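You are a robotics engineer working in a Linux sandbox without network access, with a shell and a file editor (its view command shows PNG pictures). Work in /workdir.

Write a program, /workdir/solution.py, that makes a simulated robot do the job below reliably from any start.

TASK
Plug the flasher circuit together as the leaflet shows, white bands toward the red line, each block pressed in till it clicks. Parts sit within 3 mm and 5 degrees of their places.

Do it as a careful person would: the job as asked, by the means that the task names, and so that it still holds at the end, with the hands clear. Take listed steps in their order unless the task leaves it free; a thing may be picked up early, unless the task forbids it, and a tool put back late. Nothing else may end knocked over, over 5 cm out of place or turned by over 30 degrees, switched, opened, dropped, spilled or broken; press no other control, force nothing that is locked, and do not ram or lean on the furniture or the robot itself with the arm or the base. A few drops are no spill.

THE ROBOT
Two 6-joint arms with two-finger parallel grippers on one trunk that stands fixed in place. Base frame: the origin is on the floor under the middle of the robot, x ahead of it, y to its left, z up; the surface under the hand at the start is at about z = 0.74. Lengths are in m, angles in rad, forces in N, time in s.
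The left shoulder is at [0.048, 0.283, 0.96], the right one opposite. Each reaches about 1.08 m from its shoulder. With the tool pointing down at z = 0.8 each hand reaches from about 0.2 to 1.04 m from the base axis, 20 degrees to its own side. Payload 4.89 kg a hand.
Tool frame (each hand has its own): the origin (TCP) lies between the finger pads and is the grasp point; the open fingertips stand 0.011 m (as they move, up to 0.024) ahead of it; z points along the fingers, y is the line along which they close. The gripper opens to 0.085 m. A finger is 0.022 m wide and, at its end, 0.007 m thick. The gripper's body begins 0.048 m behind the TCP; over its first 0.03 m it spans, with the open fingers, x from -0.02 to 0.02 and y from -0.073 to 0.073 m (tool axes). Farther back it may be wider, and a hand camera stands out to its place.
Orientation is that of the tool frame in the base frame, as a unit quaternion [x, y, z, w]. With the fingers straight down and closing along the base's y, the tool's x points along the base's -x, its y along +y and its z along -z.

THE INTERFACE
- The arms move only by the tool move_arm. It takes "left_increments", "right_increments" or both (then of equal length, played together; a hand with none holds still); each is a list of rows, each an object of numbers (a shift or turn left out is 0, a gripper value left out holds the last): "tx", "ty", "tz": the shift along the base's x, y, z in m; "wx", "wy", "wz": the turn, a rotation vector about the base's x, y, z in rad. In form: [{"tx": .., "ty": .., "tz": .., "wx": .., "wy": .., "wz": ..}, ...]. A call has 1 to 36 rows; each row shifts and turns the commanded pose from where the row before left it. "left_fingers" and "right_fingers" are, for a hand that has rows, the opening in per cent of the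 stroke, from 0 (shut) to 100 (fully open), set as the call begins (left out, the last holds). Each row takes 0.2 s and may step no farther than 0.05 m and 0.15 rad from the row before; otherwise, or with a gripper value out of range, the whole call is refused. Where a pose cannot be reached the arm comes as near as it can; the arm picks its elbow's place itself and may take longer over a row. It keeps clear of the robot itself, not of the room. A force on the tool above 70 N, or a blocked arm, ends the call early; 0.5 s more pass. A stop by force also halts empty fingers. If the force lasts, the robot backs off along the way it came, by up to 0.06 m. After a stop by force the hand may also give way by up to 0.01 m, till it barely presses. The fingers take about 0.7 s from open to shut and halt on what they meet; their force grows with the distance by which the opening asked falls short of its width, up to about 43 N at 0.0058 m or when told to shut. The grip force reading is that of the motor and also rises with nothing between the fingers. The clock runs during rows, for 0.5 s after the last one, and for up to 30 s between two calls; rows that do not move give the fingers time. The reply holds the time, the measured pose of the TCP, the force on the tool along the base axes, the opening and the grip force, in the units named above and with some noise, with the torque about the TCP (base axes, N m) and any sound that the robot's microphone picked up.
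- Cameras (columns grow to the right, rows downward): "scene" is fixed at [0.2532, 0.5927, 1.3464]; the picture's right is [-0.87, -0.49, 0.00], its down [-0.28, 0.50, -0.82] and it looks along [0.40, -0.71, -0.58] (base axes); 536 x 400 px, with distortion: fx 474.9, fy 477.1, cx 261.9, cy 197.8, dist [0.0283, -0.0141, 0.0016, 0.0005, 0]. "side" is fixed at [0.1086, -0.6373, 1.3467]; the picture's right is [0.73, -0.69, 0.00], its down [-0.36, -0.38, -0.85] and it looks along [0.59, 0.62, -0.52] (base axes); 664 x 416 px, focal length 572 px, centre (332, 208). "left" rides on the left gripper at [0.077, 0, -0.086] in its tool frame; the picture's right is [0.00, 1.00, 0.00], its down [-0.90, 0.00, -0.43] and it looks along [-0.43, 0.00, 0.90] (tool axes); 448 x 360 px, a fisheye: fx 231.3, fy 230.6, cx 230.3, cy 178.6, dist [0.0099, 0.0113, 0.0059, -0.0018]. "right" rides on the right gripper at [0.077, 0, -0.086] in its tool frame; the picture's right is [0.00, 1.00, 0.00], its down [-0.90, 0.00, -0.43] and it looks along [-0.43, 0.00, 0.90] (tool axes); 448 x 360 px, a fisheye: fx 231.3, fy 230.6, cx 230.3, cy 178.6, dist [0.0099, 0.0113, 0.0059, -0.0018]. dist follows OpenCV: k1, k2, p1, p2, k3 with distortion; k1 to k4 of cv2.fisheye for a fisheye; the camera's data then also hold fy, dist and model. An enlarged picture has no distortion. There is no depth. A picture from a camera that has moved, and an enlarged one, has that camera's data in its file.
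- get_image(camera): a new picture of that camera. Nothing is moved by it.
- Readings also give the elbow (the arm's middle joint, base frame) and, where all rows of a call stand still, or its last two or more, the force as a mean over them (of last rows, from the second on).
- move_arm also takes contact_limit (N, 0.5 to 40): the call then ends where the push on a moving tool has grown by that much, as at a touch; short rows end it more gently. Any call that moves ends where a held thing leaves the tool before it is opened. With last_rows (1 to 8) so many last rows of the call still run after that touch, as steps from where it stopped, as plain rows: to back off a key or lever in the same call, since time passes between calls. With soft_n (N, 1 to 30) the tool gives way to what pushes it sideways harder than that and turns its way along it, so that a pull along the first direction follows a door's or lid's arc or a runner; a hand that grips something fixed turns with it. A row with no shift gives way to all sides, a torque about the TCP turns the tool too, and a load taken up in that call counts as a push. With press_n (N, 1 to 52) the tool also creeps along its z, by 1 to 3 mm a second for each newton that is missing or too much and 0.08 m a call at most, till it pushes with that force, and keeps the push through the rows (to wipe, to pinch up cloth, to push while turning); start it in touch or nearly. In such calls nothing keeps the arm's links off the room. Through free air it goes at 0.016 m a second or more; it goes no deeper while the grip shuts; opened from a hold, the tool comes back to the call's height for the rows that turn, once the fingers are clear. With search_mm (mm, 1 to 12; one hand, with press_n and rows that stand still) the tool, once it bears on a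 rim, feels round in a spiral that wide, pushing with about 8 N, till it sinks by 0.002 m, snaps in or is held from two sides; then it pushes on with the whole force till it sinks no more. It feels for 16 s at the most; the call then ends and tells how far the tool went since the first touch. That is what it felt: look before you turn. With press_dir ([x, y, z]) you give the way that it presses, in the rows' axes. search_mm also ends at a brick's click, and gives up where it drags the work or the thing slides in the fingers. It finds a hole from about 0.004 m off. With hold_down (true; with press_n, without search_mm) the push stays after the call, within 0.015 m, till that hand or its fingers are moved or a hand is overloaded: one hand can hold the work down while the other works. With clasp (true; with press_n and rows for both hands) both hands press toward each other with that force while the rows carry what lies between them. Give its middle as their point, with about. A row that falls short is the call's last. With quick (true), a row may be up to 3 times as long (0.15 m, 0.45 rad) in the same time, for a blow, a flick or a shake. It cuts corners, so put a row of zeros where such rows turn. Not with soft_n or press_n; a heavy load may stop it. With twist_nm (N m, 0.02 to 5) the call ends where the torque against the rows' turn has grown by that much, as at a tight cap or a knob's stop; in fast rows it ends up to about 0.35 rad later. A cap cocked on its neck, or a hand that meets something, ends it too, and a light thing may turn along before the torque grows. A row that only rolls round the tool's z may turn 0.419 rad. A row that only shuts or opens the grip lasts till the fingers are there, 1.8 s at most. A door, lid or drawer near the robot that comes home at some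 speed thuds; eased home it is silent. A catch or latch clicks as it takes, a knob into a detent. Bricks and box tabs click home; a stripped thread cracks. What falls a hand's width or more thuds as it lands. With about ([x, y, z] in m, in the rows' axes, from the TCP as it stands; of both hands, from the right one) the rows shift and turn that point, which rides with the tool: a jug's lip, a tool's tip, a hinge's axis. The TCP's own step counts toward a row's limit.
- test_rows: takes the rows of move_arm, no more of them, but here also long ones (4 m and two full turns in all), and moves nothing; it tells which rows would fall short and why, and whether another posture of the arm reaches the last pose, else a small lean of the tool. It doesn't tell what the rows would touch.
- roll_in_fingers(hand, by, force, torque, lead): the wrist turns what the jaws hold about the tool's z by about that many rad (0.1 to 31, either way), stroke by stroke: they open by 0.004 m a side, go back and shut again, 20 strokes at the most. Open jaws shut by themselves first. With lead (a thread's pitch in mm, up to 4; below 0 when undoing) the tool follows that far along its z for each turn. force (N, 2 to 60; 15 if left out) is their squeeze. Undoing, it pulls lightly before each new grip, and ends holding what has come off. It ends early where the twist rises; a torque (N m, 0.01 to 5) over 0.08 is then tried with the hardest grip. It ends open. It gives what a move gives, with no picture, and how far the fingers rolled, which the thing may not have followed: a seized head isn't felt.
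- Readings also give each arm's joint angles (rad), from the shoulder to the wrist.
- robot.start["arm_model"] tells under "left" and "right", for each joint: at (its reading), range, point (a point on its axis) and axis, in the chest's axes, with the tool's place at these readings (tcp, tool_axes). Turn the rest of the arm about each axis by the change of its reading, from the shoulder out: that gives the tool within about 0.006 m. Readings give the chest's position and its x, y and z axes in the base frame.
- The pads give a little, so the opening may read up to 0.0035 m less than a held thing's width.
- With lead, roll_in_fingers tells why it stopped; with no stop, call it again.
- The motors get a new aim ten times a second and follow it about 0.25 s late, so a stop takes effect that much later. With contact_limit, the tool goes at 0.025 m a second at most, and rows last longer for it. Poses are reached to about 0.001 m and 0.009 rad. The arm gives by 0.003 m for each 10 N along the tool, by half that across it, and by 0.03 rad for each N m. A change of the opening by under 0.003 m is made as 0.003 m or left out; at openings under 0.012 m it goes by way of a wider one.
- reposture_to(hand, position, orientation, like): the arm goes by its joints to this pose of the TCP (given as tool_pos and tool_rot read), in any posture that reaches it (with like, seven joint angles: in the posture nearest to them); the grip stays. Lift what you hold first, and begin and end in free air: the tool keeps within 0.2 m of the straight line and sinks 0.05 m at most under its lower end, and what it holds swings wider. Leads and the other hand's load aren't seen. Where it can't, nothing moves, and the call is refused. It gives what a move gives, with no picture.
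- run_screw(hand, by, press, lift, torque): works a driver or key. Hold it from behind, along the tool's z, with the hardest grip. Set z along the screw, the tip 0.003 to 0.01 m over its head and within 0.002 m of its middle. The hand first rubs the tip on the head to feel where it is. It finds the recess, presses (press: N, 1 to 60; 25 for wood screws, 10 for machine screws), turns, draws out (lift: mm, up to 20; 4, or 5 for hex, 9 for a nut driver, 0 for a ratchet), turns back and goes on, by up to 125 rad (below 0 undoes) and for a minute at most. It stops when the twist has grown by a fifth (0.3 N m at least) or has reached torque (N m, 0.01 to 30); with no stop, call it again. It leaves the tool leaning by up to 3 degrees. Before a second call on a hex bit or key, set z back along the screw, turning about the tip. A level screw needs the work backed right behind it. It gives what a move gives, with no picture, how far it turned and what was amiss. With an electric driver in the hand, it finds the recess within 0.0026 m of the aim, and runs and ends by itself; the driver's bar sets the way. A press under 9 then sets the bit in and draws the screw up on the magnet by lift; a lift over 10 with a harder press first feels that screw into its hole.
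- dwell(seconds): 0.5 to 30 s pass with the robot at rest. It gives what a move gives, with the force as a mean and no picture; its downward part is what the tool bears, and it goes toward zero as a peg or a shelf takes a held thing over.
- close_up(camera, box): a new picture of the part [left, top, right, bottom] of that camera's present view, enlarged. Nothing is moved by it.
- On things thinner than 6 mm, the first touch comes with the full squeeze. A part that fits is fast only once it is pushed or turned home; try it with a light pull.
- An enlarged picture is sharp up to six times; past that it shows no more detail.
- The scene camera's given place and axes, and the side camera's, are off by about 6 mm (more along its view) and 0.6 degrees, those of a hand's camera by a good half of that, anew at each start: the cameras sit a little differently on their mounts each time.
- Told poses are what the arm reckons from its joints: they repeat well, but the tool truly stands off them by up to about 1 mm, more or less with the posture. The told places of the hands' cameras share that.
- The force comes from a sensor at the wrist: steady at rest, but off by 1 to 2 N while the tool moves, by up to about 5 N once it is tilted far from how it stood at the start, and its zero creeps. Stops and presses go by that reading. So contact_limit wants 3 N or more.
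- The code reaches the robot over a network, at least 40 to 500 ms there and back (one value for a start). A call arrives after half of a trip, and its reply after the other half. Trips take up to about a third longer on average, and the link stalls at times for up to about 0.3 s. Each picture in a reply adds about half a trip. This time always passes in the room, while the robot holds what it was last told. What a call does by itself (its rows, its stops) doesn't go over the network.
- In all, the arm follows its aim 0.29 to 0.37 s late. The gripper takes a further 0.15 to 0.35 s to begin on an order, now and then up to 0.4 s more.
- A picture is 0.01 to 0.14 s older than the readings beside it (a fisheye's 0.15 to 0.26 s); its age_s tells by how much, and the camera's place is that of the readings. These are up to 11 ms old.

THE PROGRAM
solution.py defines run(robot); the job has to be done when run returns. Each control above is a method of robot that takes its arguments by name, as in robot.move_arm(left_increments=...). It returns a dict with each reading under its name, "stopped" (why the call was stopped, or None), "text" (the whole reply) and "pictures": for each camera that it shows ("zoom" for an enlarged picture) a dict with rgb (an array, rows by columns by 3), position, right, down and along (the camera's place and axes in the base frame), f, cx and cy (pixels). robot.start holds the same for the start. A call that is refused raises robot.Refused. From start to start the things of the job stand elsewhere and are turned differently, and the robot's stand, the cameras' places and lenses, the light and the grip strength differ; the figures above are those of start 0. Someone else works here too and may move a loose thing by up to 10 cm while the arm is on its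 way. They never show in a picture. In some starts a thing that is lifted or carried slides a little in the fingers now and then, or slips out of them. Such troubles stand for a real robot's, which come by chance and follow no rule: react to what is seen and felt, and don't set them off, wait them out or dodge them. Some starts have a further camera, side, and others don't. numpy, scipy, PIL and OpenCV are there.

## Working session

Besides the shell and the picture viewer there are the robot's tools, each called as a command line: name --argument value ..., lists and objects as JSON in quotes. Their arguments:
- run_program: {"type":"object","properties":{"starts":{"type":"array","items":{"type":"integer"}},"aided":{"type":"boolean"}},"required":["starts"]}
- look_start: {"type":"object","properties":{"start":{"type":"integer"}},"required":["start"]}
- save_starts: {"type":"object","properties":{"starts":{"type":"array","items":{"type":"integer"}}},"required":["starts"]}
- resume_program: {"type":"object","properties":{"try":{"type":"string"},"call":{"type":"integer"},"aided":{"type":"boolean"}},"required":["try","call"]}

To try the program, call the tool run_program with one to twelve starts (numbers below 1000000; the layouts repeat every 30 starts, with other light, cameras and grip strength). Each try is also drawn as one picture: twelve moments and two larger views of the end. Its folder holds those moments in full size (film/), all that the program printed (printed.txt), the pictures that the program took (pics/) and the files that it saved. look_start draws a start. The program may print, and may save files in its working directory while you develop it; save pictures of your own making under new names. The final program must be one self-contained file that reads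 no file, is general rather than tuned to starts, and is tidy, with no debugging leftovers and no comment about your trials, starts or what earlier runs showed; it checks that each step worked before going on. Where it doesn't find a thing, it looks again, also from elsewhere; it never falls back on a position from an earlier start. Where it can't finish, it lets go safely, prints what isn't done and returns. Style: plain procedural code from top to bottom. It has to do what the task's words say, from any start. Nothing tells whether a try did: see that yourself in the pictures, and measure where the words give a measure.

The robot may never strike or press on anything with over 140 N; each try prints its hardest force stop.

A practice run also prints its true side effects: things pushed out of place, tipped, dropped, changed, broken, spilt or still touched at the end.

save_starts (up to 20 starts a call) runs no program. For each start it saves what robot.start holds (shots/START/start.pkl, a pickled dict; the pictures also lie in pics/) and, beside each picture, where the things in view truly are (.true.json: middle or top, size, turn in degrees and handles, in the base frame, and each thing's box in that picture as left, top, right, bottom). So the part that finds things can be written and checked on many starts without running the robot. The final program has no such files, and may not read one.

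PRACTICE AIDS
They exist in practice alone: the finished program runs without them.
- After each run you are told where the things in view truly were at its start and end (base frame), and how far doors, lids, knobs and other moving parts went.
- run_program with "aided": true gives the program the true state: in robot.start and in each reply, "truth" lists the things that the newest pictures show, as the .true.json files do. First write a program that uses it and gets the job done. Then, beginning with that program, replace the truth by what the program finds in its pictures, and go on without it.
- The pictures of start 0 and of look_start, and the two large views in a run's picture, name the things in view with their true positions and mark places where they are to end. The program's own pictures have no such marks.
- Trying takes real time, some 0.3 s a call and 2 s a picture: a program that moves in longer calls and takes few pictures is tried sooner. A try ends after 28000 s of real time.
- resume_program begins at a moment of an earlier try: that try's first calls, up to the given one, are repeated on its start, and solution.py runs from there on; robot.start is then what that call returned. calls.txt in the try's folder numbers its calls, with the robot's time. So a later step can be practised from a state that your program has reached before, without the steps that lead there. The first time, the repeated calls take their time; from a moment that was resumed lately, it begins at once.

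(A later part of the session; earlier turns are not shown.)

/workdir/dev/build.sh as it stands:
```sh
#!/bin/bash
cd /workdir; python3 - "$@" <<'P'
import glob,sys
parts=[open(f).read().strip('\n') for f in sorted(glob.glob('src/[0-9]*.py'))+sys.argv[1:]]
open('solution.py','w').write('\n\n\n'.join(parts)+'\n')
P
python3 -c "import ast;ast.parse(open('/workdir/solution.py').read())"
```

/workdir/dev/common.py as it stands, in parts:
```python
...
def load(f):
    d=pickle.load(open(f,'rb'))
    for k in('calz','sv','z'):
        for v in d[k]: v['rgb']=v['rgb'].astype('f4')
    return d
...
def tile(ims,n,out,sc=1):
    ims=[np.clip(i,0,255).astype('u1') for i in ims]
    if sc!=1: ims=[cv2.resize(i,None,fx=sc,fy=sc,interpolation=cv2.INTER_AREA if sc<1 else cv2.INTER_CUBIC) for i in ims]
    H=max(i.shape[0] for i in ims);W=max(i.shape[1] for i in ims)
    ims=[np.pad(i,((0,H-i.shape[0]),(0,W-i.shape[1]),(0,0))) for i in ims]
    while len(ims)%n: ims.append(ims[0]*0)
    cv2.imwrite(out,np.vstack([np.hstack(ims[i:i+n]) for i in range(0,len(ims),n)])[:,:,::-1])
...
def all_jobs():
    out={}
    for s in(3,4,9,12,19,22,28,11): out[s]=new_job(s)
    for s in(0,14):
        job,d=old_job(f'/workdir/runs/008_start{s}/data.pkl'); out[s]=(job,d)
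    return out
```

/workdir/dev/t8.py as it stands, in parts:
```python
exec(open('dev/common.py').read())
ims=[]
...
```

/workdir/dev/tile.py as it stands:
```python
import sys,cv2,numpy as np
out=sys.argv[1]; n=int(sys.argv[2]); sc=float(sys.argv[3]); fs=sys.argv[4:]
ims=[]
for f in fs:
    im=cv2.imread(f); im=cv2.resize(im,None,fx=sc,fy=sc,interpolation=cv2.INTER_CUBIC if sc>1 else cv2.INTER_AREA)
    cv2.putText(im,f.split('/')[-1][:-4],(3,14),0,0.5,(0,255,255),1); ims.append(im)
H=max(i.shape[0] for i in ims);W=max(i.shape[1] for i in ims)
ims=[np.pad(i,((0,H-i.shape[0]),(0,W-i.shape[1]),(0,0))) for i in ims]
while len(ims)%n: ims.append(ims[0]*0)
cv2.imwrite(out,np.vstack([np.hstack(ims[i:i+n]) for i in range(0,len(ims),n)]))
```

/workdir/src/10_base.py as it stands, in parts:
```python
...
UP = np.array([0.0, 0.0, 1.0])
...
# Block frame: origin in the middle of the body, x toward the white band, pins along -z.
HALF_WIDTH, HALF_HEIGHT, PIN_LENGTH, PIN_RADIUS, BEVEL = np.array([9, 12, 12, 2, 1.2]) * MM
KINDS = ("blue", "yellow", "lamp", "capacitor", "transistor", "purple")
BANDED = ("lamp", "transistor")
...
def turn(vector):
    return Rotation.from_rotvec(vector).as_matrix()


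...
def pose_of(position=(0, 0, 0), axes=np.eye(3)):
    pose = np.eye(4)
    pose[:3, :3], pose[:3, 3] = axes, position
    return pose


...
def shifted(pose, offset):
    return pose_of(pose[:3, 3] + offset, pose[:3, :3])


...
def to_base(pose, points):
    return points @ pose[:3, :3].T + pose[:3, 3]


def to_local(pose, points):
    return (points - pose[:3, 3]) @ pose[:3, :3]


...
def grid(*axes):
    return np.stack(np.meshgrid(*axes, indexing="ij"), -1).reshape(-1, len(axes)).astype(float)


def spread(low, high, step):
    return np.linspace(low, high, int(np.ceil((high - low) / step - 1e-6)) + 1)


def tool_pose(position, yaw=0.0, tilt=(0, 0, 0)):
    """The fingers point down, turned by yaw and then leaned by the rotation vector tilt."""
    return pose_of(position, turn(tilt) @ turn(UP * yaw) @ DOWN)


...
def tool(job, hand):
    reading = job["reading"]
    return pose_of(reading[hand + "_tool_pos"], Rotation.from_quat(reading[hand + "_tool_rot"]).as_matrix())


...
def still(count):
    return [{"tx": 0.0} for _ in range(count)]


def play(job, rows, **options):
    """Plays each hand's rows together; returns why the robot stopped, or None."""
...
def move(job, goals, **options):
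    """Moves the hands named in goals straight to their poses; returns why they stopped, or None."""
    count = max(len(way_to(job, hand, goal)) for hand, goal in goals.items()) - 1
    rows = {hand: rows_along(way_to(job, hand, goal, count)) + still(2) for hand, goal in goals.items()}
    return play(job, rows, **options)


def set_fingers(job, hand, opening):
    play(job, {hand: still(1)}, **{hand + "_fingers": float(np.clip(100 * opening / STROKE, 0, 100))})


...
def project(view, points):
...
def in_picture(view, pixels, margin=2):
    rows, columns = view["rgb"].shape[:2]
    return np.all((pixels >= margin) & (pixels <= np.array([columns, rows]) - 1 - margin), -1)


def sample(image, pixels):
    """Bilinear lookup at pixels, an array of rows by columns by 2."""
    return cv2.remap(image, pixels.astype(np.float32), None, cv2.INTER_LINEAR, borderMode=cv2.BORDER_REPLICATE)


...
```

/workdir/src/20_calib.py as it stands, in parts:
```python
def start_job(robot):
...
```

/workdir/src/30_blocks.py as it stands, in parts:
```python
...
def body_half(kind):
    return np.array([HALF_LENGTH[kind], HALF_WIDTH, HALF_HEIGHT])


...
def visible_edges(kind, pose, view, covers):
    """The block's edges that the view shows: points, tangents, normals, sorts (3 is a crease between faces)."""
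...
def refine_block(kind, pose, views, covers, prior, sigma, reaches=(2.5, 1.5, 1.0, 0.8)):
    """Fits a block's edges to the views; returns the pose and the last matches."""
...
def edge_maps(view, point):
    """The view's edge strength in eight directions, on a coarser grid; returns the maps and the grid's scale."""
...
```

View /workdir/v/a.png

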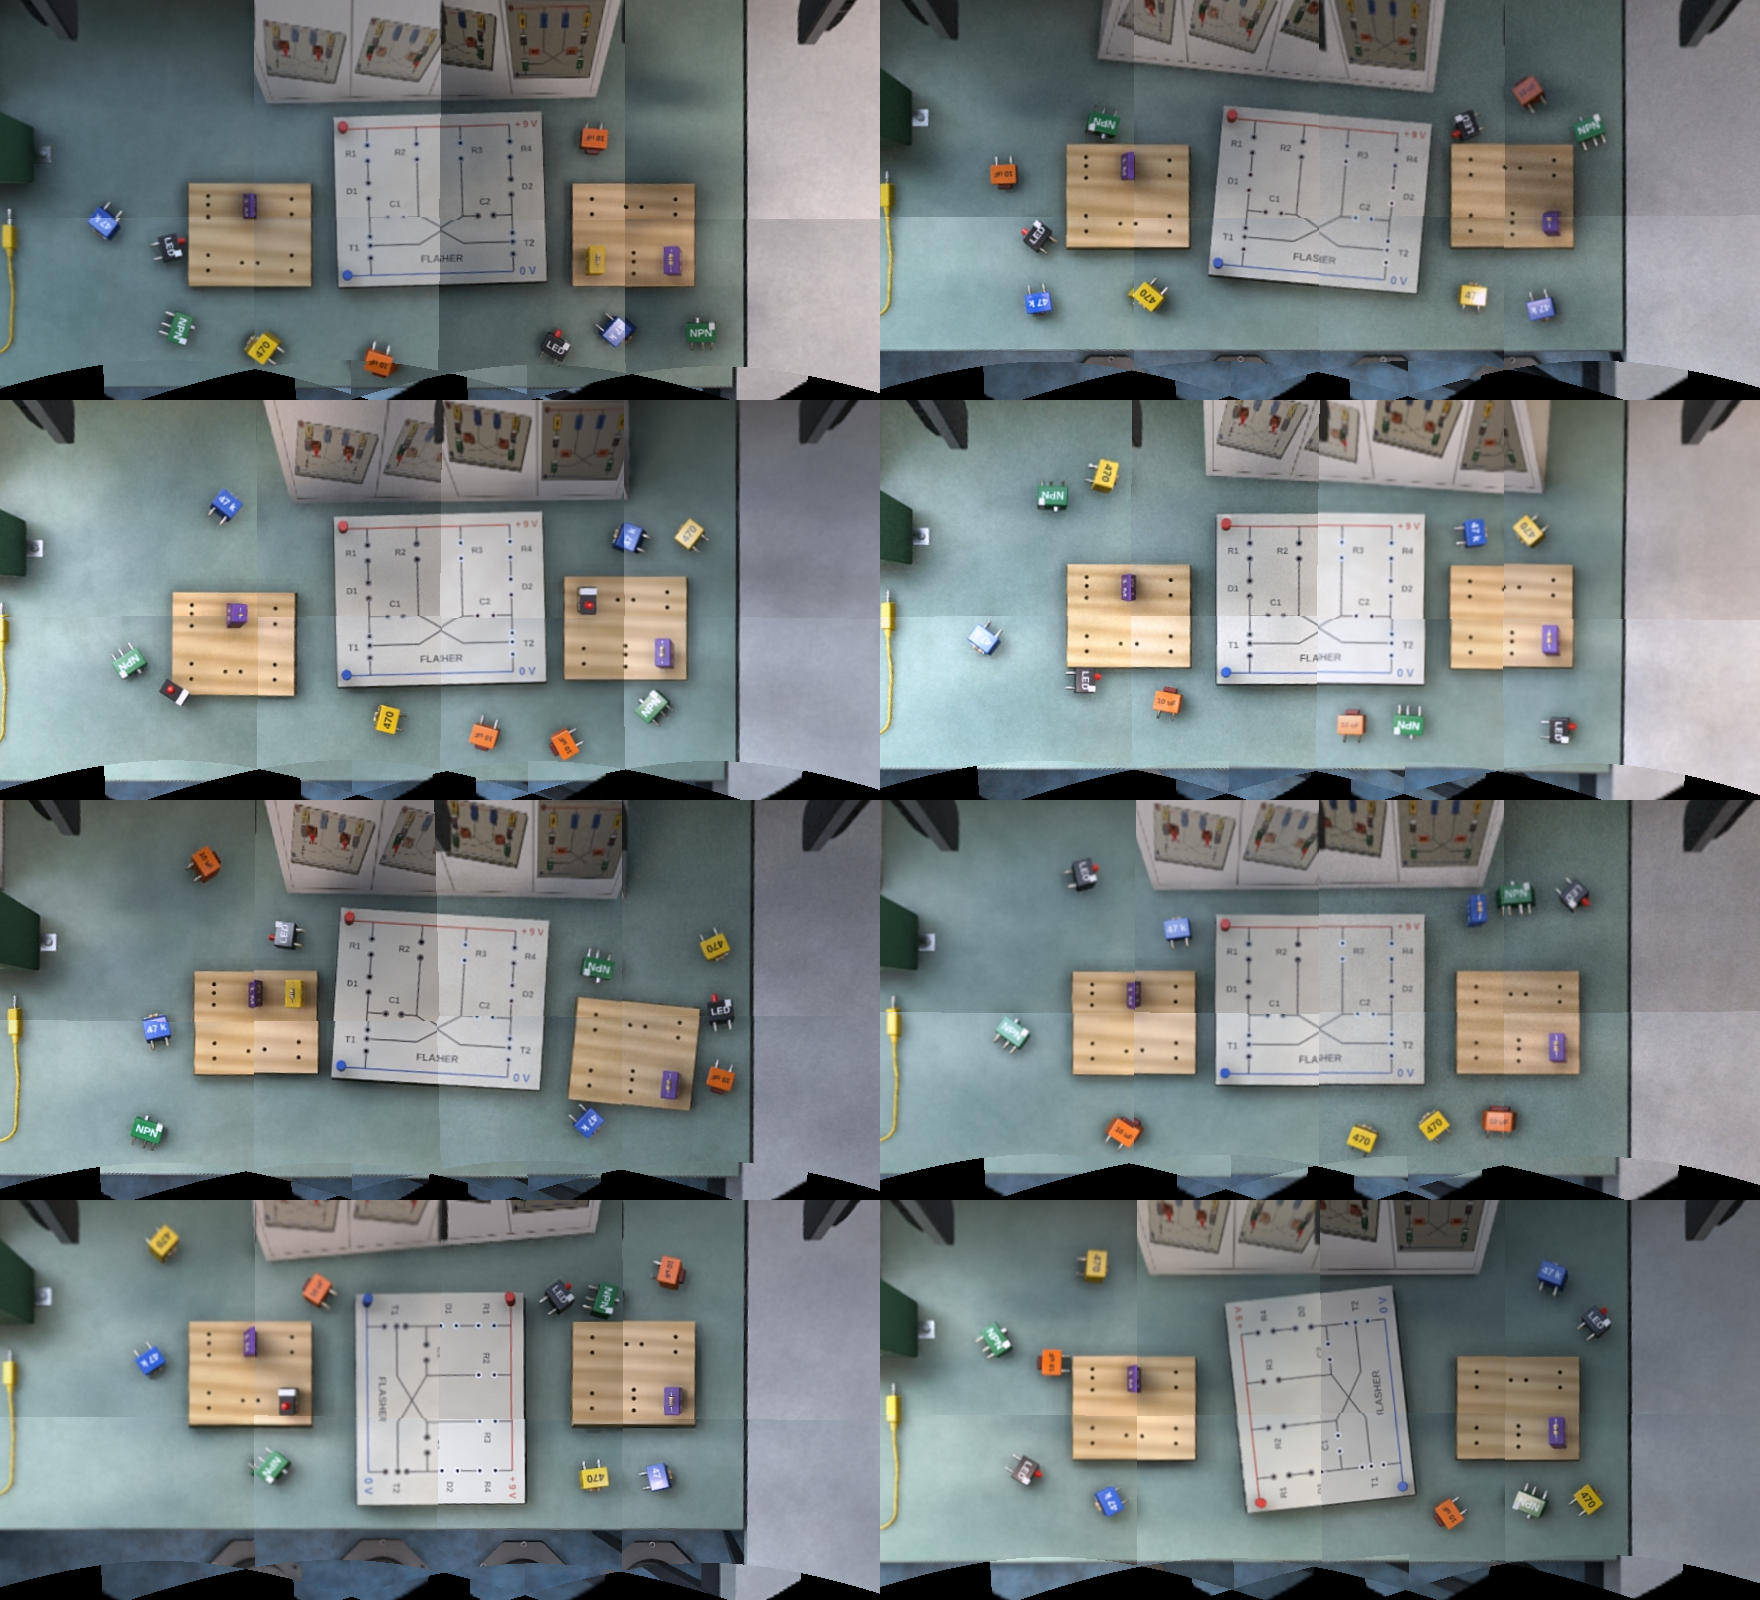

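```bash
cd /workdir && sed -i 's/np.array(\[9, 12, 12, 2, 1.2\])/np.array([9, 12, 12, 1.6, 1.2])/' src/10_base.py && cat > dev/t9.py <<'E'
exec(open('dev/common.py').read())
LY=turn([-np.pi/2,0,0])
def crude(kind,v,c,stances):
    maps,scale=edge_maps(v,c); best=[]
    sh=grid(spread(-.007,.007,.001),spread(-.007,.007,.001),[0]); du=project(v,c+sh)-project(v,c)
    for R in stances:
      for yaw in np.radians(np.arange(0,360,4)):
        pose=pose_of(c,turn(UP*yaw)@R)
        p,t,n,so=visible_edges(kind,pose,v,[])
        u=project(v,to_base(pose,p)); d=project(v,to_base(pose,p+t*1e-4))-u
        b=np.round((np.arctan2(d[:,1],d[:,0])+np.pi/2)/(np.pi/8)).astype(int)%8
        q=np.round((u[None]+du[:,None]+.5)*scale-.5).astype(int).clip(0,maps.shape[1]-1)
        sc=(maps[b[None],q[...,1],q[...,0]]-0.2).sum(1); i=sc.argmax(); best.append((sc[i],shifted(pose,sh[i])))
    return max(best,key=lambda a:a[0])
out=[]
for s,(job,d) in all_jobs().items():
    for v in d['z']:
        t=v['t']; kind=t['name'].split()[0]; c=np.array(t['centre'])
        lying=t['tilt']>45
        if not lying: c[2]=t['foot_top_z'][0]+0.024
        sc,pose=crude(kind,v,c,[LY.T] if lying else [np.eye(3)])
        pose,ms=refine_block(kind,pose,[v],[],pose,[.01,1e-4,.01,.001,.1,.001] if lying else [.01,.01,.001,.03,.03,.1])
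        out.append((s,kind,lying,dict(v,rgb=(v['rgb']/job['white'][v['hand']])),pose))
pickle.dump(out,open('dev/fit1.pkl','wb')); print(len(out))
def rect(v,p):
    g=grid(np.arange(400)*1e-4-0.02,np.arange(480)*1e-4-0.024)
    P=np.c_[g[:,1],np.full(len(g),-0.009),-g[:,0]]
    return sample(v['rgb'],project(v,to_base(p,P)).reshape(400,480,2))
ims=[]
for k in KINDS[:5]:
    r=[rect(v,p) for s,kk,l,v,p in out if kk==k and l]
    m=np.median(r,0)*1.3
    for x in range(0,480,20): m[::4,x]=255*(x%40==0),0,0
    for y in range(0,400,20): m[y,::4]=255*(y%40==0),0,0
    ims.append(m)
tile(ims,3,'v/a.png')
E
time python3 dev/t9.py
```

```text
left [0.6742 0.0208 0.764 ] 0.16197270784070333 [ 80.4301   1.4296 -86.4105] [-1.5127  0.0811 -1.0994] [0.9985 1.0212 0.9798]
right [0.674  0.0207 0.7644] 0.12505418376532815 [ 73.2311   0.0005 -84.9138] [ 1.4776 -0.6498  0.6751] [1.0117 1.0188 0.9681]
left [0.7668 0.0602 0.764 ] 0.11640192460163461 [ 80.2769  -0.4772 -83.7013] [-0.5662  0.9053 -1.1651] [0.9594 1.0316 1.0082]
right [0.7671 0.0603 0.7642] 0.15531516015152178 [ 78.1314  -1.688  -80.1215] [ 0.5423 -1.3883  0.5612] [0.9941 1.0341 0.972 ]
174
real	0m33.079s
user	0m32.456s
sys	0m3.156s
```

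View /workdir/v/a.png

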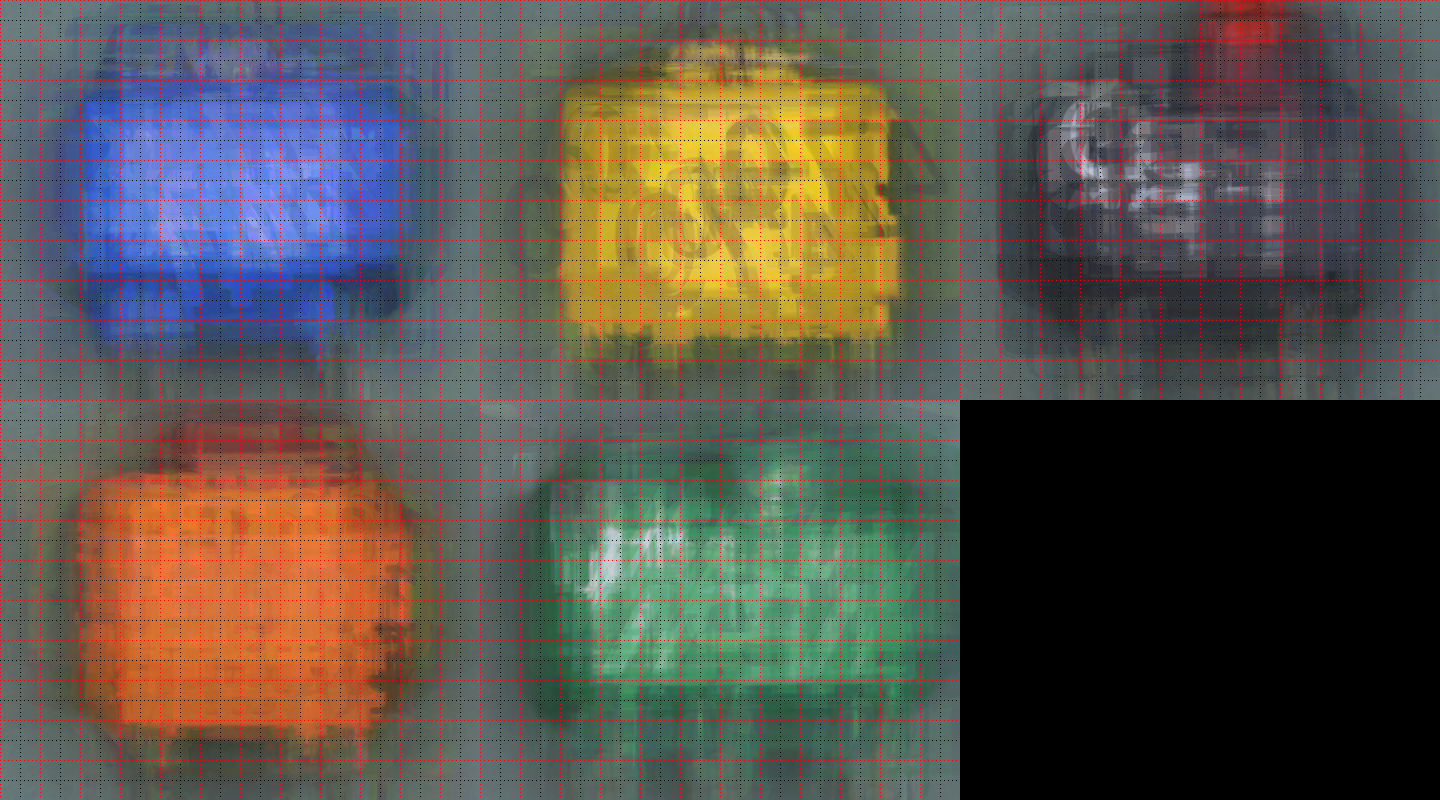

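```bash
cd /workdir && sed -i 's/\[LY.T\] if lying/[LY] if lying/' dev/t9.py && python3 dev/t9.py | tail -1
```

```text
174
```

View /workdir/v/a.png

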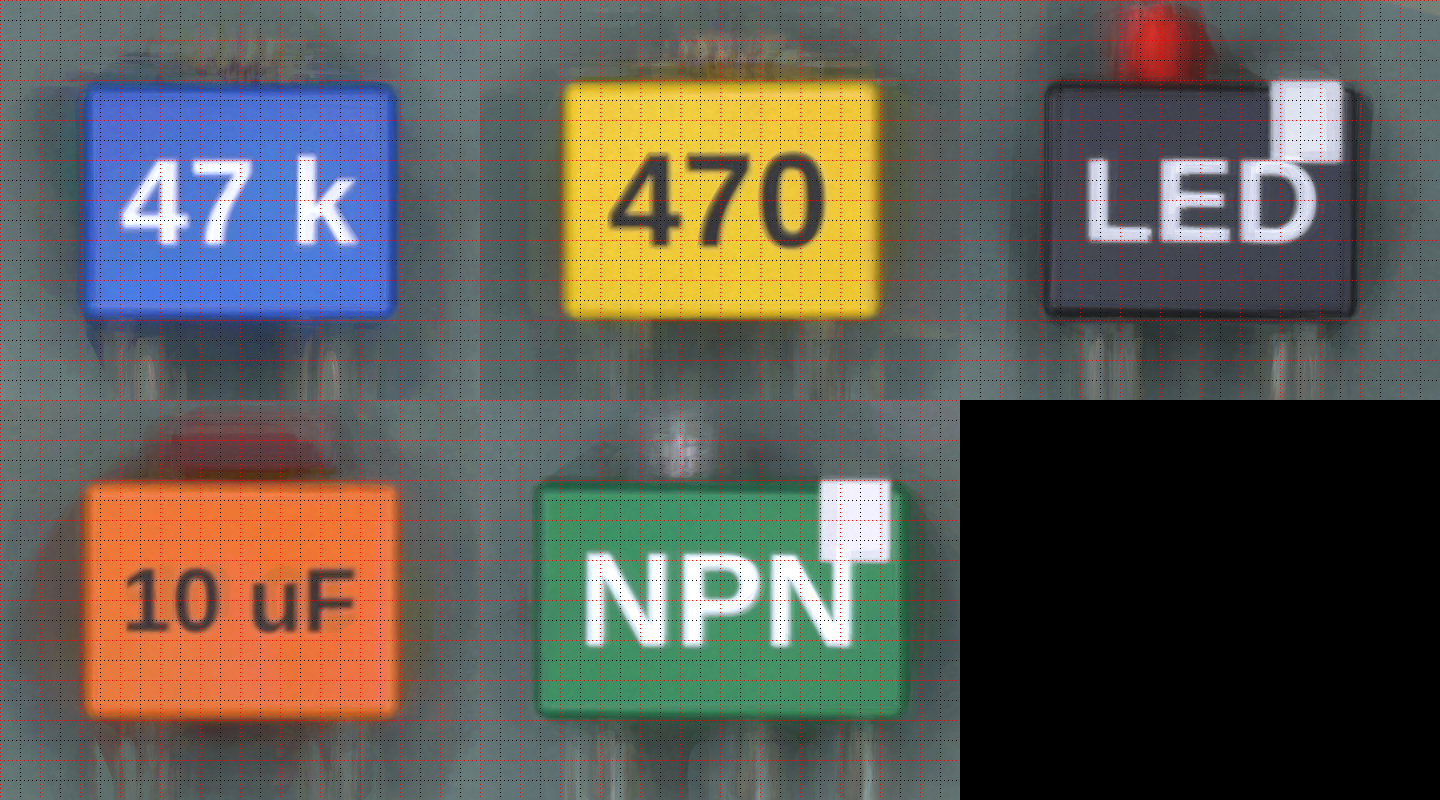

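```bash
cd /workdir && cat > dev/t10.py <<'E'
exec(open('dev/common.py').read())
import matplotlib; matplotlib.use('Agg'); import matplotlib.pyplot as plt
out=pickle.load(open('dev/fit1.pkl','rb'))
fig,ax=plt.subplots(2,2,figsize=(17,15)); ax=ax.ravel()
col=dict(blue='b',yellow='y',lamp='k',capacitor='darkorange',transistor='g',purple='purple')
def put(c,colr,a=0.3):
    c=c.reshape(-1,3)+6; u=np.log(c[:,0]/c[:,1]); w=np.log(c[:,2]/c[:,1])
    ax[0].plot(u,w,'.',color=colr,ms=2,alpha=a); ax[3].plot(u,w,'.',color=colr,ms=2,alpha=a)
    ax[1].plot(np.degrees(np.arctan2(w,u)),np.hypot(u,w),'.',color=colr,ms=2,alpha=a)
    ax[2].plot(np.hypot(u,w),c.mean(1),'.',color=colr,ms=2,alpha=a)
for s,(job,d) in all_jobs().items():
    for v in d['sv']:
        im=cv2.GaussianBlur(v['rgb']/job['white'][v['hand']],(0,0),0.7)
        P=np.random.rand(400,3)*[0.4,0.9,0]+[job['panel'][0,3]-0.2,job['panel'][1,3]-0.45,0.75]
        T=np.array([t['centre'] for t in d['truth'] if t['name'].endswith('block')])
        P=P[(np.linalg.norm(P[:,None]-T,axis=-1).min(1)>0.035)&(np.linalg.norm(P[:,:2]-v['pose'][:2,3]-[0.03,0],axis=1)<0.17)]
        u=project(v,P); u=u[in_picture(v,u)]
        put(sample(im,u[None]),'c',0.5)
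for s,k,l,v,p in out:
    im=cv2.GaussianBlur(v['rgb'],(0,0),1.5); eye=to_local(p,v['pose'][:3,3]); h=body_half(k)
    for a in range(3):
        if abs(eye[a])/np.linalg.norm(eye)<0.2: continue
        P=(np.random.rand(40,3)*2-1)*(h-0.002); P[:,a]=np.sign(eye[a])*h[a]
        if a==1: P=P[(abs(P[:,2])>0.006)]
        if k in BANDED: P=P[~((P[:,0]>h[0]-0.01)&(P[:,2]>0.003))]
        if a==2: P=P[abs(P[:,1])>0.005]
        if len(P): put(sample(im,project(v,to_base(p,P))[None]),col[k])
for a in ax: a.grid()
ax[3].set_xlim(-.8,.8);ax[3].set_ylim(-.8,.8)
plt.tight_layout();plt.savefig('v/a.png',dpi=90)
E
python3 dev/t10.py | tail -1
```

```text
Traceback (most recent call last):
  File "/workdir/dev/t10.py", line 2, in <module>
    import matplotlib; matplotlib.use('Agg'); import matplotlib.pyplot as plt
    ^^^^^^^^^^^^^^^^^
ModuleNotFoundError: No module named 'matplotlib'
```

View /workdir/v/a.png

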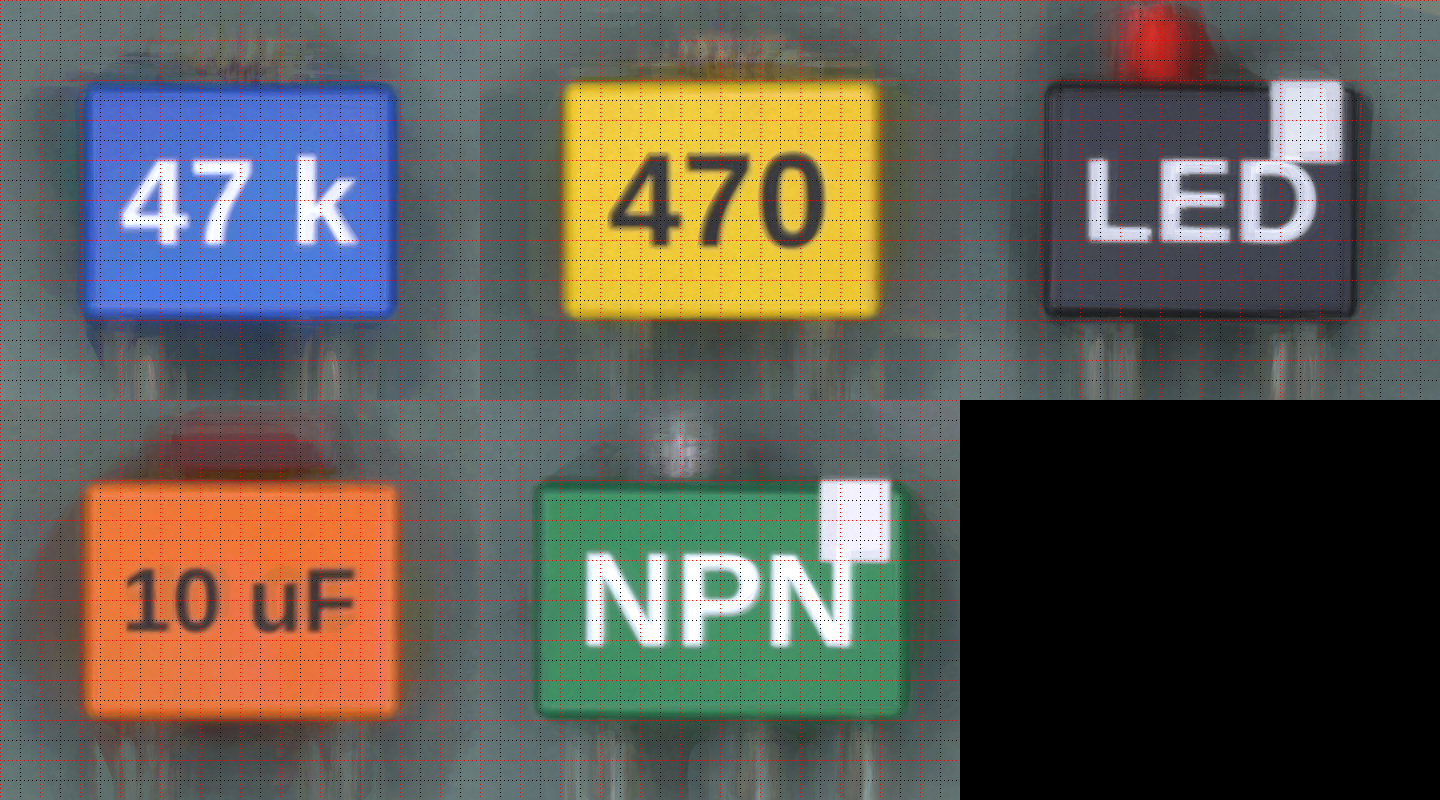

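```bash
cd /workdir && python3 - <<'E'
s=open('dev/t10.py').read()
a=s.index('import matplotlib'); b=s.index('for s,(job,d)')
s=s[:a]+'''out=pickle.load(open('dev/fit1.pkl','rb'))
I=np.full((900,1440,3),255,'u1')
for x in range(0,360,10): cv2.line(I,(x*4,0),(x*4,900),(225,)*3); cv2.putText(I,str(x),(x*4,895),0,0.35,(0,0,0))
for y in range(0,11): cv2.line(I,(0,880-y*85),(1440,880-y*85),(225,)*3); cv2.putText(I,str(y/10),(0,880-y*85),0,0.4,(0,0,0))
col=dict(blue=(0,0,255),yellow=(200,190,0),lamp=(0,0,0),capacitor=(255,100,0),transistor=(0,160,0),purple=(170,0,200),c=(0,220,220))
def put(c,colr,a=0.3):
    colr=col.get(colr,colr)
    h=cv2.cvtColor((c.reshape(1,-1,3)+6).astype('f4'),cv2.COLOR_RGB2HSV)[0]
    for H,S,V in h: cv2.circle(I,(int(H*4),int(880-S*850)),1,colr,-1)
'''+s[b:s.index('for a in ax')]+"cv2.imwrite('v/a.png',I[:,:,::-1])\n"
open('dev/t10.py','w').write(s)
E
python3 dev/t10.py | tail -1
```

```text
right [0.7671 0.0603 0.7642] 0.15531516015152178 [ 78.1314  -1.688  -80.1215] [ 0.5423 -1.3883  0.5612] [0.9941 1.0341 0.972 ]
```

View /workdir/v/a.png

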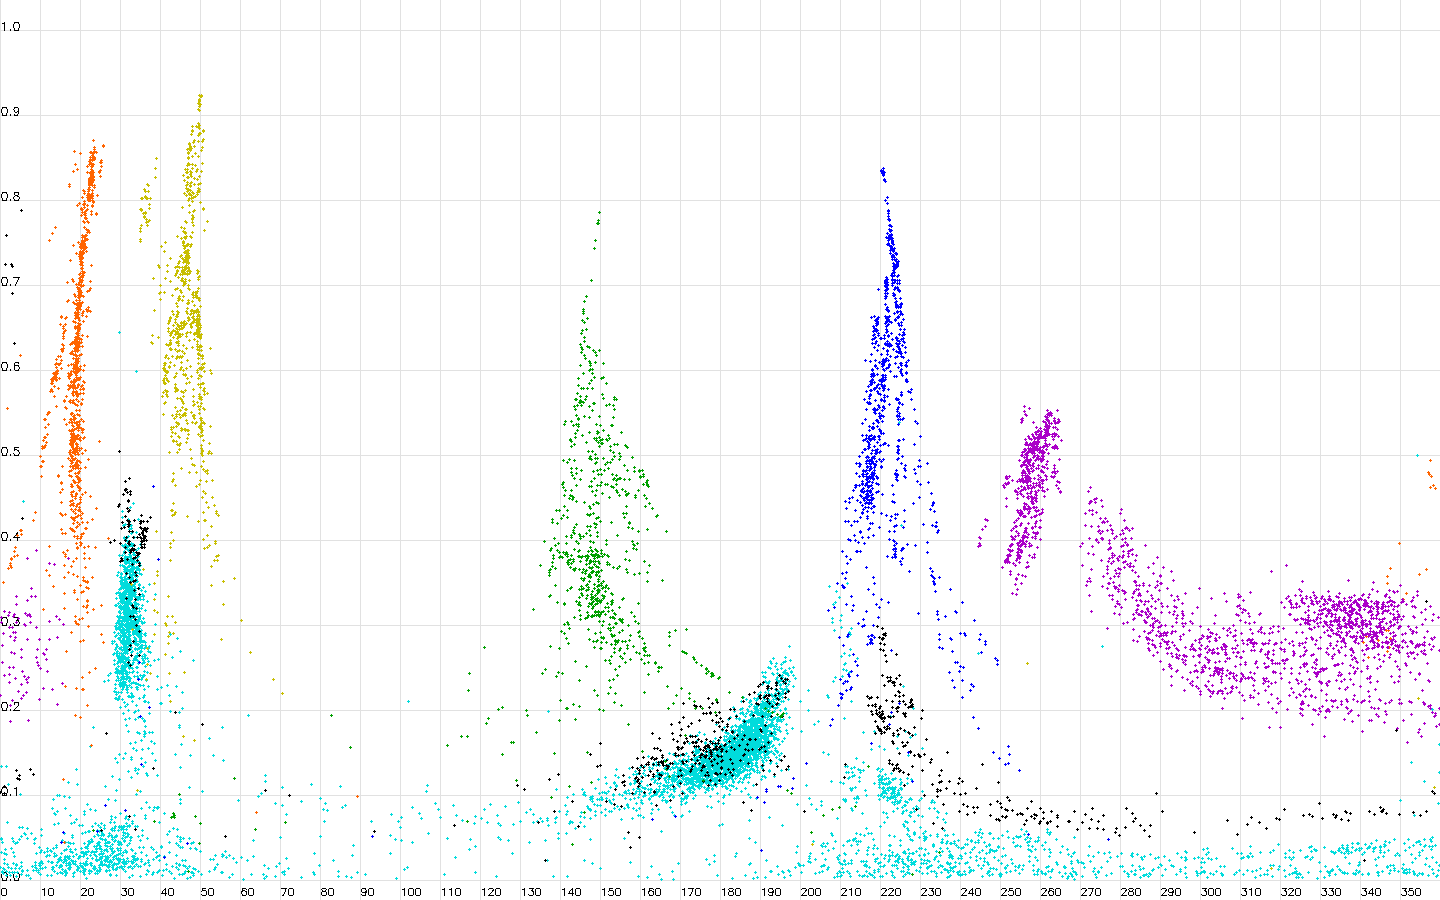

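```bash
cd /workdir && python3 dev/tile.py v/a.png 4 1 runs/006_start0/{pre,pre0,a,a0,b,b0,d,f0,g,g0,i0,i1}.png
```

```text
(no output)
```

View /workdir/v/a.png

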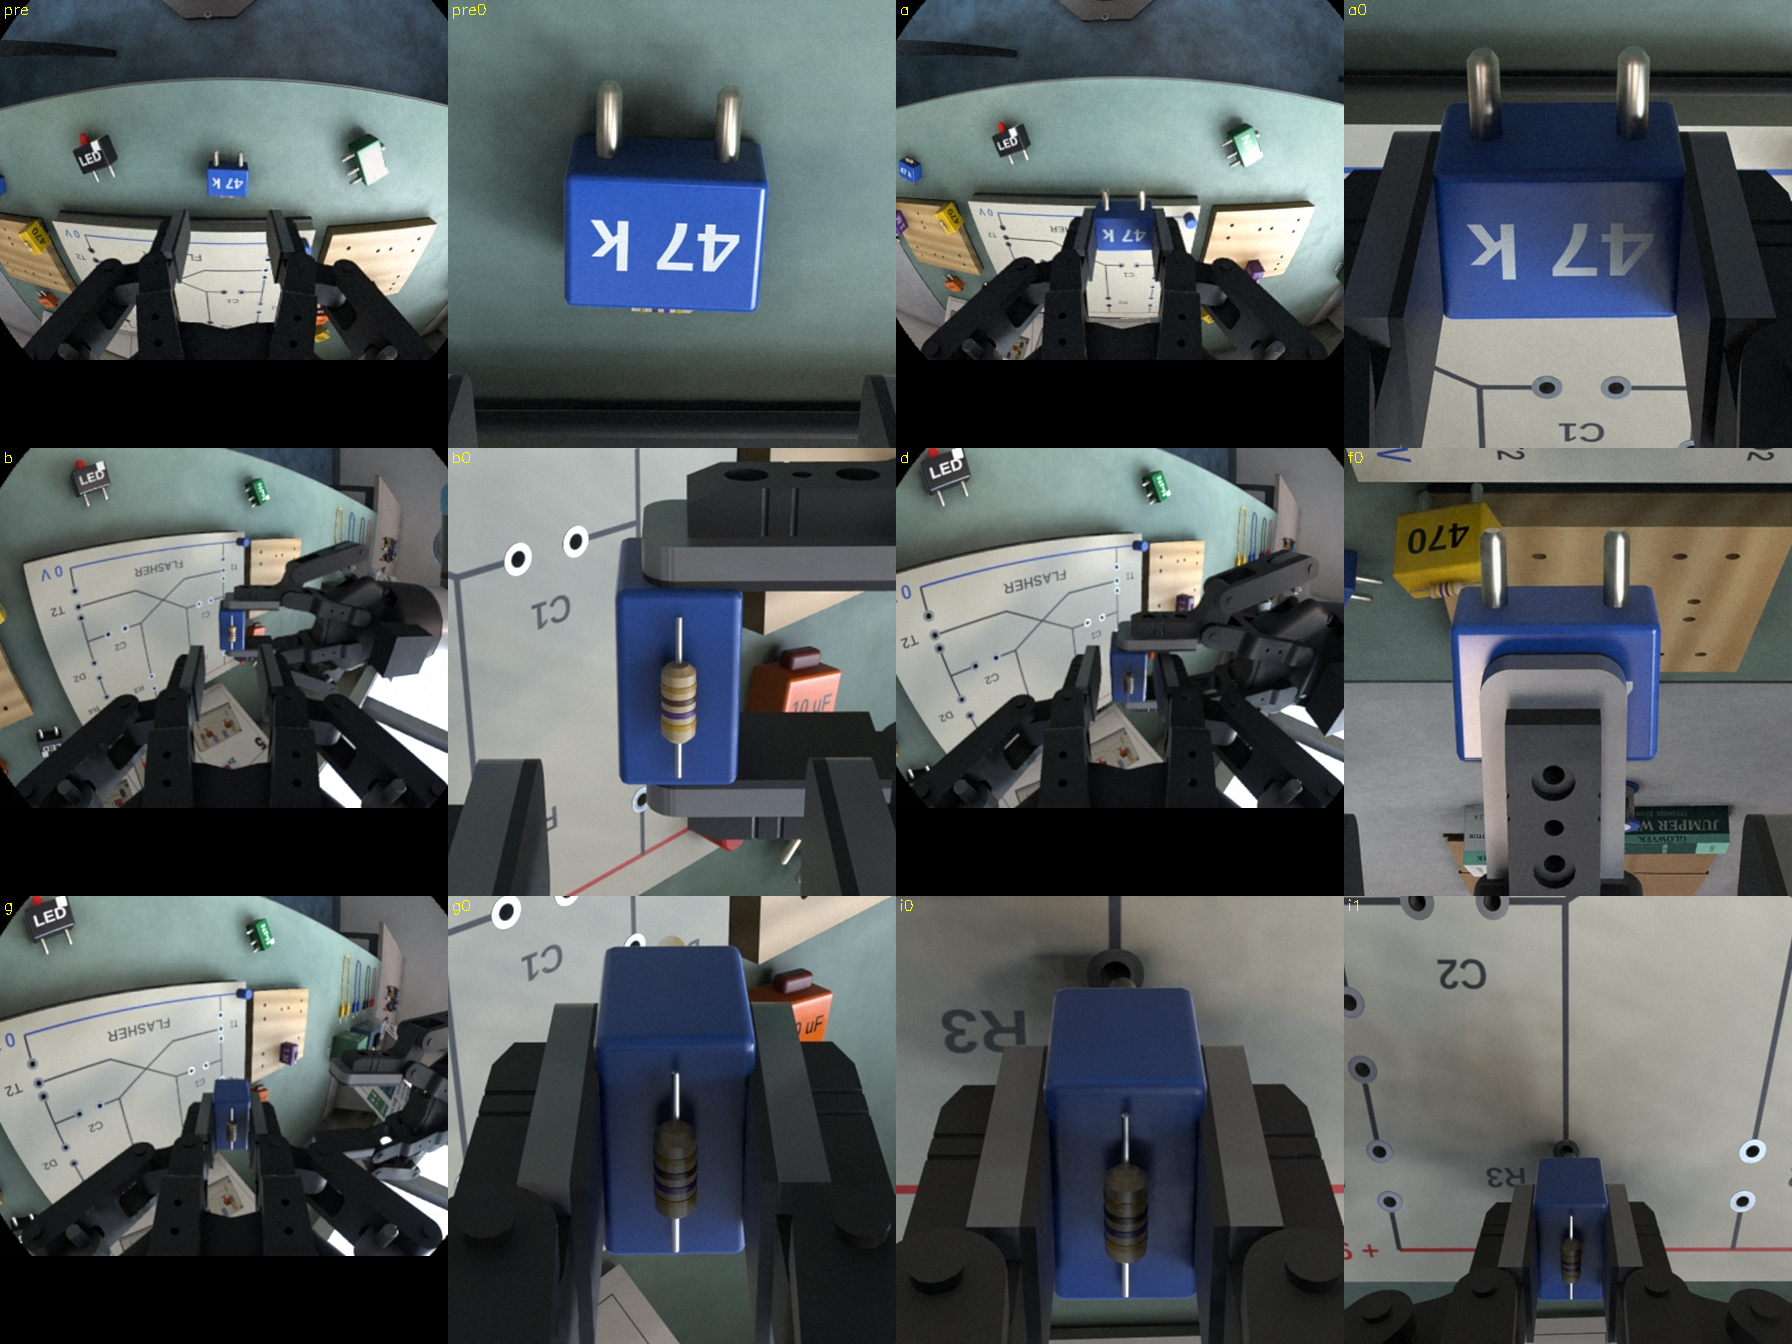

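```bash
cd /workdir && cat > dev/drag.py <<'E'
def run(robot):
    job=start_job(robot)
    T=[t for t in robot.start['truth'] if t['name']=='lamp block' and t['centre'][1]>0][0]
    c=np.array(T['centre'])+[0,0.005,0]; h='left'
    def show(n):
        r=job['reading']; print(n,r['time'],r[h+'_tool_pos'],r[h+'_wrist_force'],r.get(h+'_mean force'),r['stopped'],r.get('heard'))
    def tr():
        r=robot.get_image(camera=h); print([ (t['centre'],t['yaw'],t['tilt']) for t in r['truth'] if t['name'] in('lamp block','block holder') and t['centre'][1]>0])
    set_fingers(job,h,0)
    move(job,{h:tool_pose((c[0],c[1],0.758+0.024+0.03))}); show('above'); tr()
    move(job,{h:tool_pose((c[0],c[1],0.758+0.024+0.006))}); show('above')
    move(job,{h:tool_pose((c[0],c[1],0.758+0.024-0.006))},contact_limit=3); show('touch')
    play(job,{h:still(2)+[{'tx':-0.004}]*8+still(2)},press_n=5); show('dragged'); print(job['reading']['text'])
    tr()
    play(job,{h:still(2)+[{'wz':0.1}]*8+still(2)},press_n=5); show('turned'); tr()
    play(job,{h:still(2)+[{'ty':0.004}]*8+still(2)}); show('plain'); tr()
    move(job,{h:shifted(tool(job,h),UP*0.04)}); show('up'); tr()
E
dev/build.sh dev/drag.py
```

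```text
(no output)
```

run_program --starts '[12]' --aided true

```text
start 12: the program ran to its end; ended at 26 s after 15 calls; force stops 0; side effects: none; picture: runs/010_start12/film.png
truly, at the start (base frame, m): plug-in panel middle [0.667, 0.06, 0.759], turned -90.0 degrees; blue resistor block middle [0.621, 0.48, 0.749], turned -37.0 degrees; capacitor block middle [0.536, 0.253, 0.749], turned 80.0 degrees; lamp block middle [0.566, 0.355, 0.749], turned 79.0 degrees; transistor block middle [0.8, 0.395, 0.749], turned -82.0 degrees; yellow resistor block middle [0.826, 0.331, 0.749], turned 76.0 degrees; yellow resistor block middle [0.756, -0.202, 0.749], turned -47.0 degrees; transistor block middle [0.514, -0.052, 0.749], turned -13.0 degrees; lamp block middle [0.503, -0.239, 0.749], turned -57.0 degrees; capacitor block middle [0.507, 0.021, 0.749], turned 89.0 degrees; blue resistor block middle [0.752, -0.131, 0.749], turned 98.0 degrees; purple resistor block middle [0.612, -0.232, 0.765], turned -90.0 degrees; block holder middle [0.647, -0.18, 0.748], turned -90.0 degrees; purple resistor block middle [0.682, 0.3, 0.765], turned -90.0 degrees; block holder middle [0.647, 0.3, 0.748], turned -90.0 degrees; leaflet middle [0.914, -0.01, 0.873], turned -93.0 degrees
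truly, at the end (base frame, m): plug-in panel middle [0.667, 0.06, 0.759], turned -90.0 degrees; blue resistor block middle [0.621, 0.48, 0.749], turned -37.0 degrees; capacitor block middle [0.536, 0.253, 0.749], turned 80.0 degrees; lamp block middle [0.54, 0.389, 0.749], turned -26.0 degrees; transistor block middle [0.8, 0.395, 0.749], turned -82.0 degrees; yellow resistor block middle [0.826, 0.331, 0.749], turned 76.0 degrees; yellow resistor block middle [0.756, -0.202, 0.749], turned -47.0 degrees; transistor block middle [0.514, -0.052, 0.749], turned -13.0 degrees; lamp block middle [0.503, -0.239, 0.749], turned -57.0 degrees; capacitor block middle [0.507, 0.021, 0.749], turned 89.0 degrees; blue resistor block middle [0.752, -0.131, 0.749], turned 98.0 degrees; block holder middle [0.647, 0.3, 0.748], turned -90.0 degrees; purple resistor block middle [0.682, 0.3, 0.765], turned -90.0 degrees; purple resistor block middle [0.612, -0.232, 0.765], turned -90.0 degrees; yellow test lead middle [0.555, 0.635, 0.743]; yellow banana plug middle [0.65, 0.609, 0.746], turned -90.0 degrees
above 6.6 [0.5662, 0.3593, 0.8116] [-0.3, -0.1, -0.2] [0.0, 0.08, -0.18] None None
[([0.566, 0.355, 0.749], 79.0, 90), ([0.647, 0.3, 0.748], -90.0, 0)]
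above 8.9 [0.5656, 0.36, 0.7879] [-0.4, -0.5, 0.1] [-0.19, -0.3, 0.08] None None
touch 10.5 [0.5657, 0.3601, 0.7823] [0.1, -0.4, 0.8] None stopped in row 2 (left hand): the force on the tool changed by as much as was asked; the commanded pose now lies on the row's line, as far along as the tool got None
dragged 14.0 [0.5346, 0.3602, 0.7821] [0.9, -0.3, 4.3] [1.03, -0.44, 4.39] None None
time: 14.0
left_tool_pos: [0.5346, 0.3602, 0.7821]
left_tool_rot: [-0.001, 1.0, -0.001, 0.001]
left_wrist_force: [0.9, -0.3, 4.3]
left_mean force: [1.03, -0.44, 4.39]
left_wrist_torque: [0.01, -0.13, 0.01]
left_gripper_width: 0.0
left_grip_force: 26.9
left_joint angles: [-0.161, 0.365, 0.0, 2.22, 2.588, 1.569, -0.159]
left_elbow: [0.2112, 0.4371, 1.3571]
right_tool_pos: [0.5766, -0.2113, 1.0161]
right_tool_rot: [0.0, 1.0, 0.001, 0.0]
right_wrist_force: [0.0, -0.2, 0.3]
right_mean force: [-0.18, -0.24, 0.21]
right_wrist_torque: [0.01, -0.01, -0.01]
right_gripper_width: 0.0852
right_grip_force: 0.1
right_joint angles: [0.141, 0.161, 0.0, 1.726, 1.887, 1.569, 0.14]
right_elbow: [0.126, -0.4038, 1.38]
left joints allow a turn about the tool's z of: [2.793, -3.142]
chest position: [0.0001, 0.0001, 0.96]
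chest axes: [[1.0, 0.0, 0.0], [0.0, 1.0, 0.0001], [0.0, -0.0001, 1.0]]
[([0.539, 0.355, 0.749], 121.0, 90), ([0.647, 0.3, 0.748], -90.0, 0)]
turned 18.1 [0.5341, 0.3605, 0.7821] [-0.7, -0.9, 5.7] [0.28, -0.3, 5.28] None None
[([0.54, 0.36, 0.749], 97.0, 90), ([0.647, 0.3, 0.748], -90.0, 0)]
plain 22.2 [0.5342, 0.3921, 0.7821] [-0.5, -3.0, 6.1] [-0.73, -2.83, 6.47] None None
[([0.541, 0.389, 0.749], 120.0, 90), ([0.647, 0.3, 0.748], -90.0, 0)]
up 24.7 [0.5337, 0.3924, 0.8203] [-0.5, -0.3, -0.2] [-0.76, -0.32, -0.21] None None
[([0.54, 0.389, 0.749], -26.0, 90), ([0.647, 0.3, 0.748], -90.0, 0)]
```

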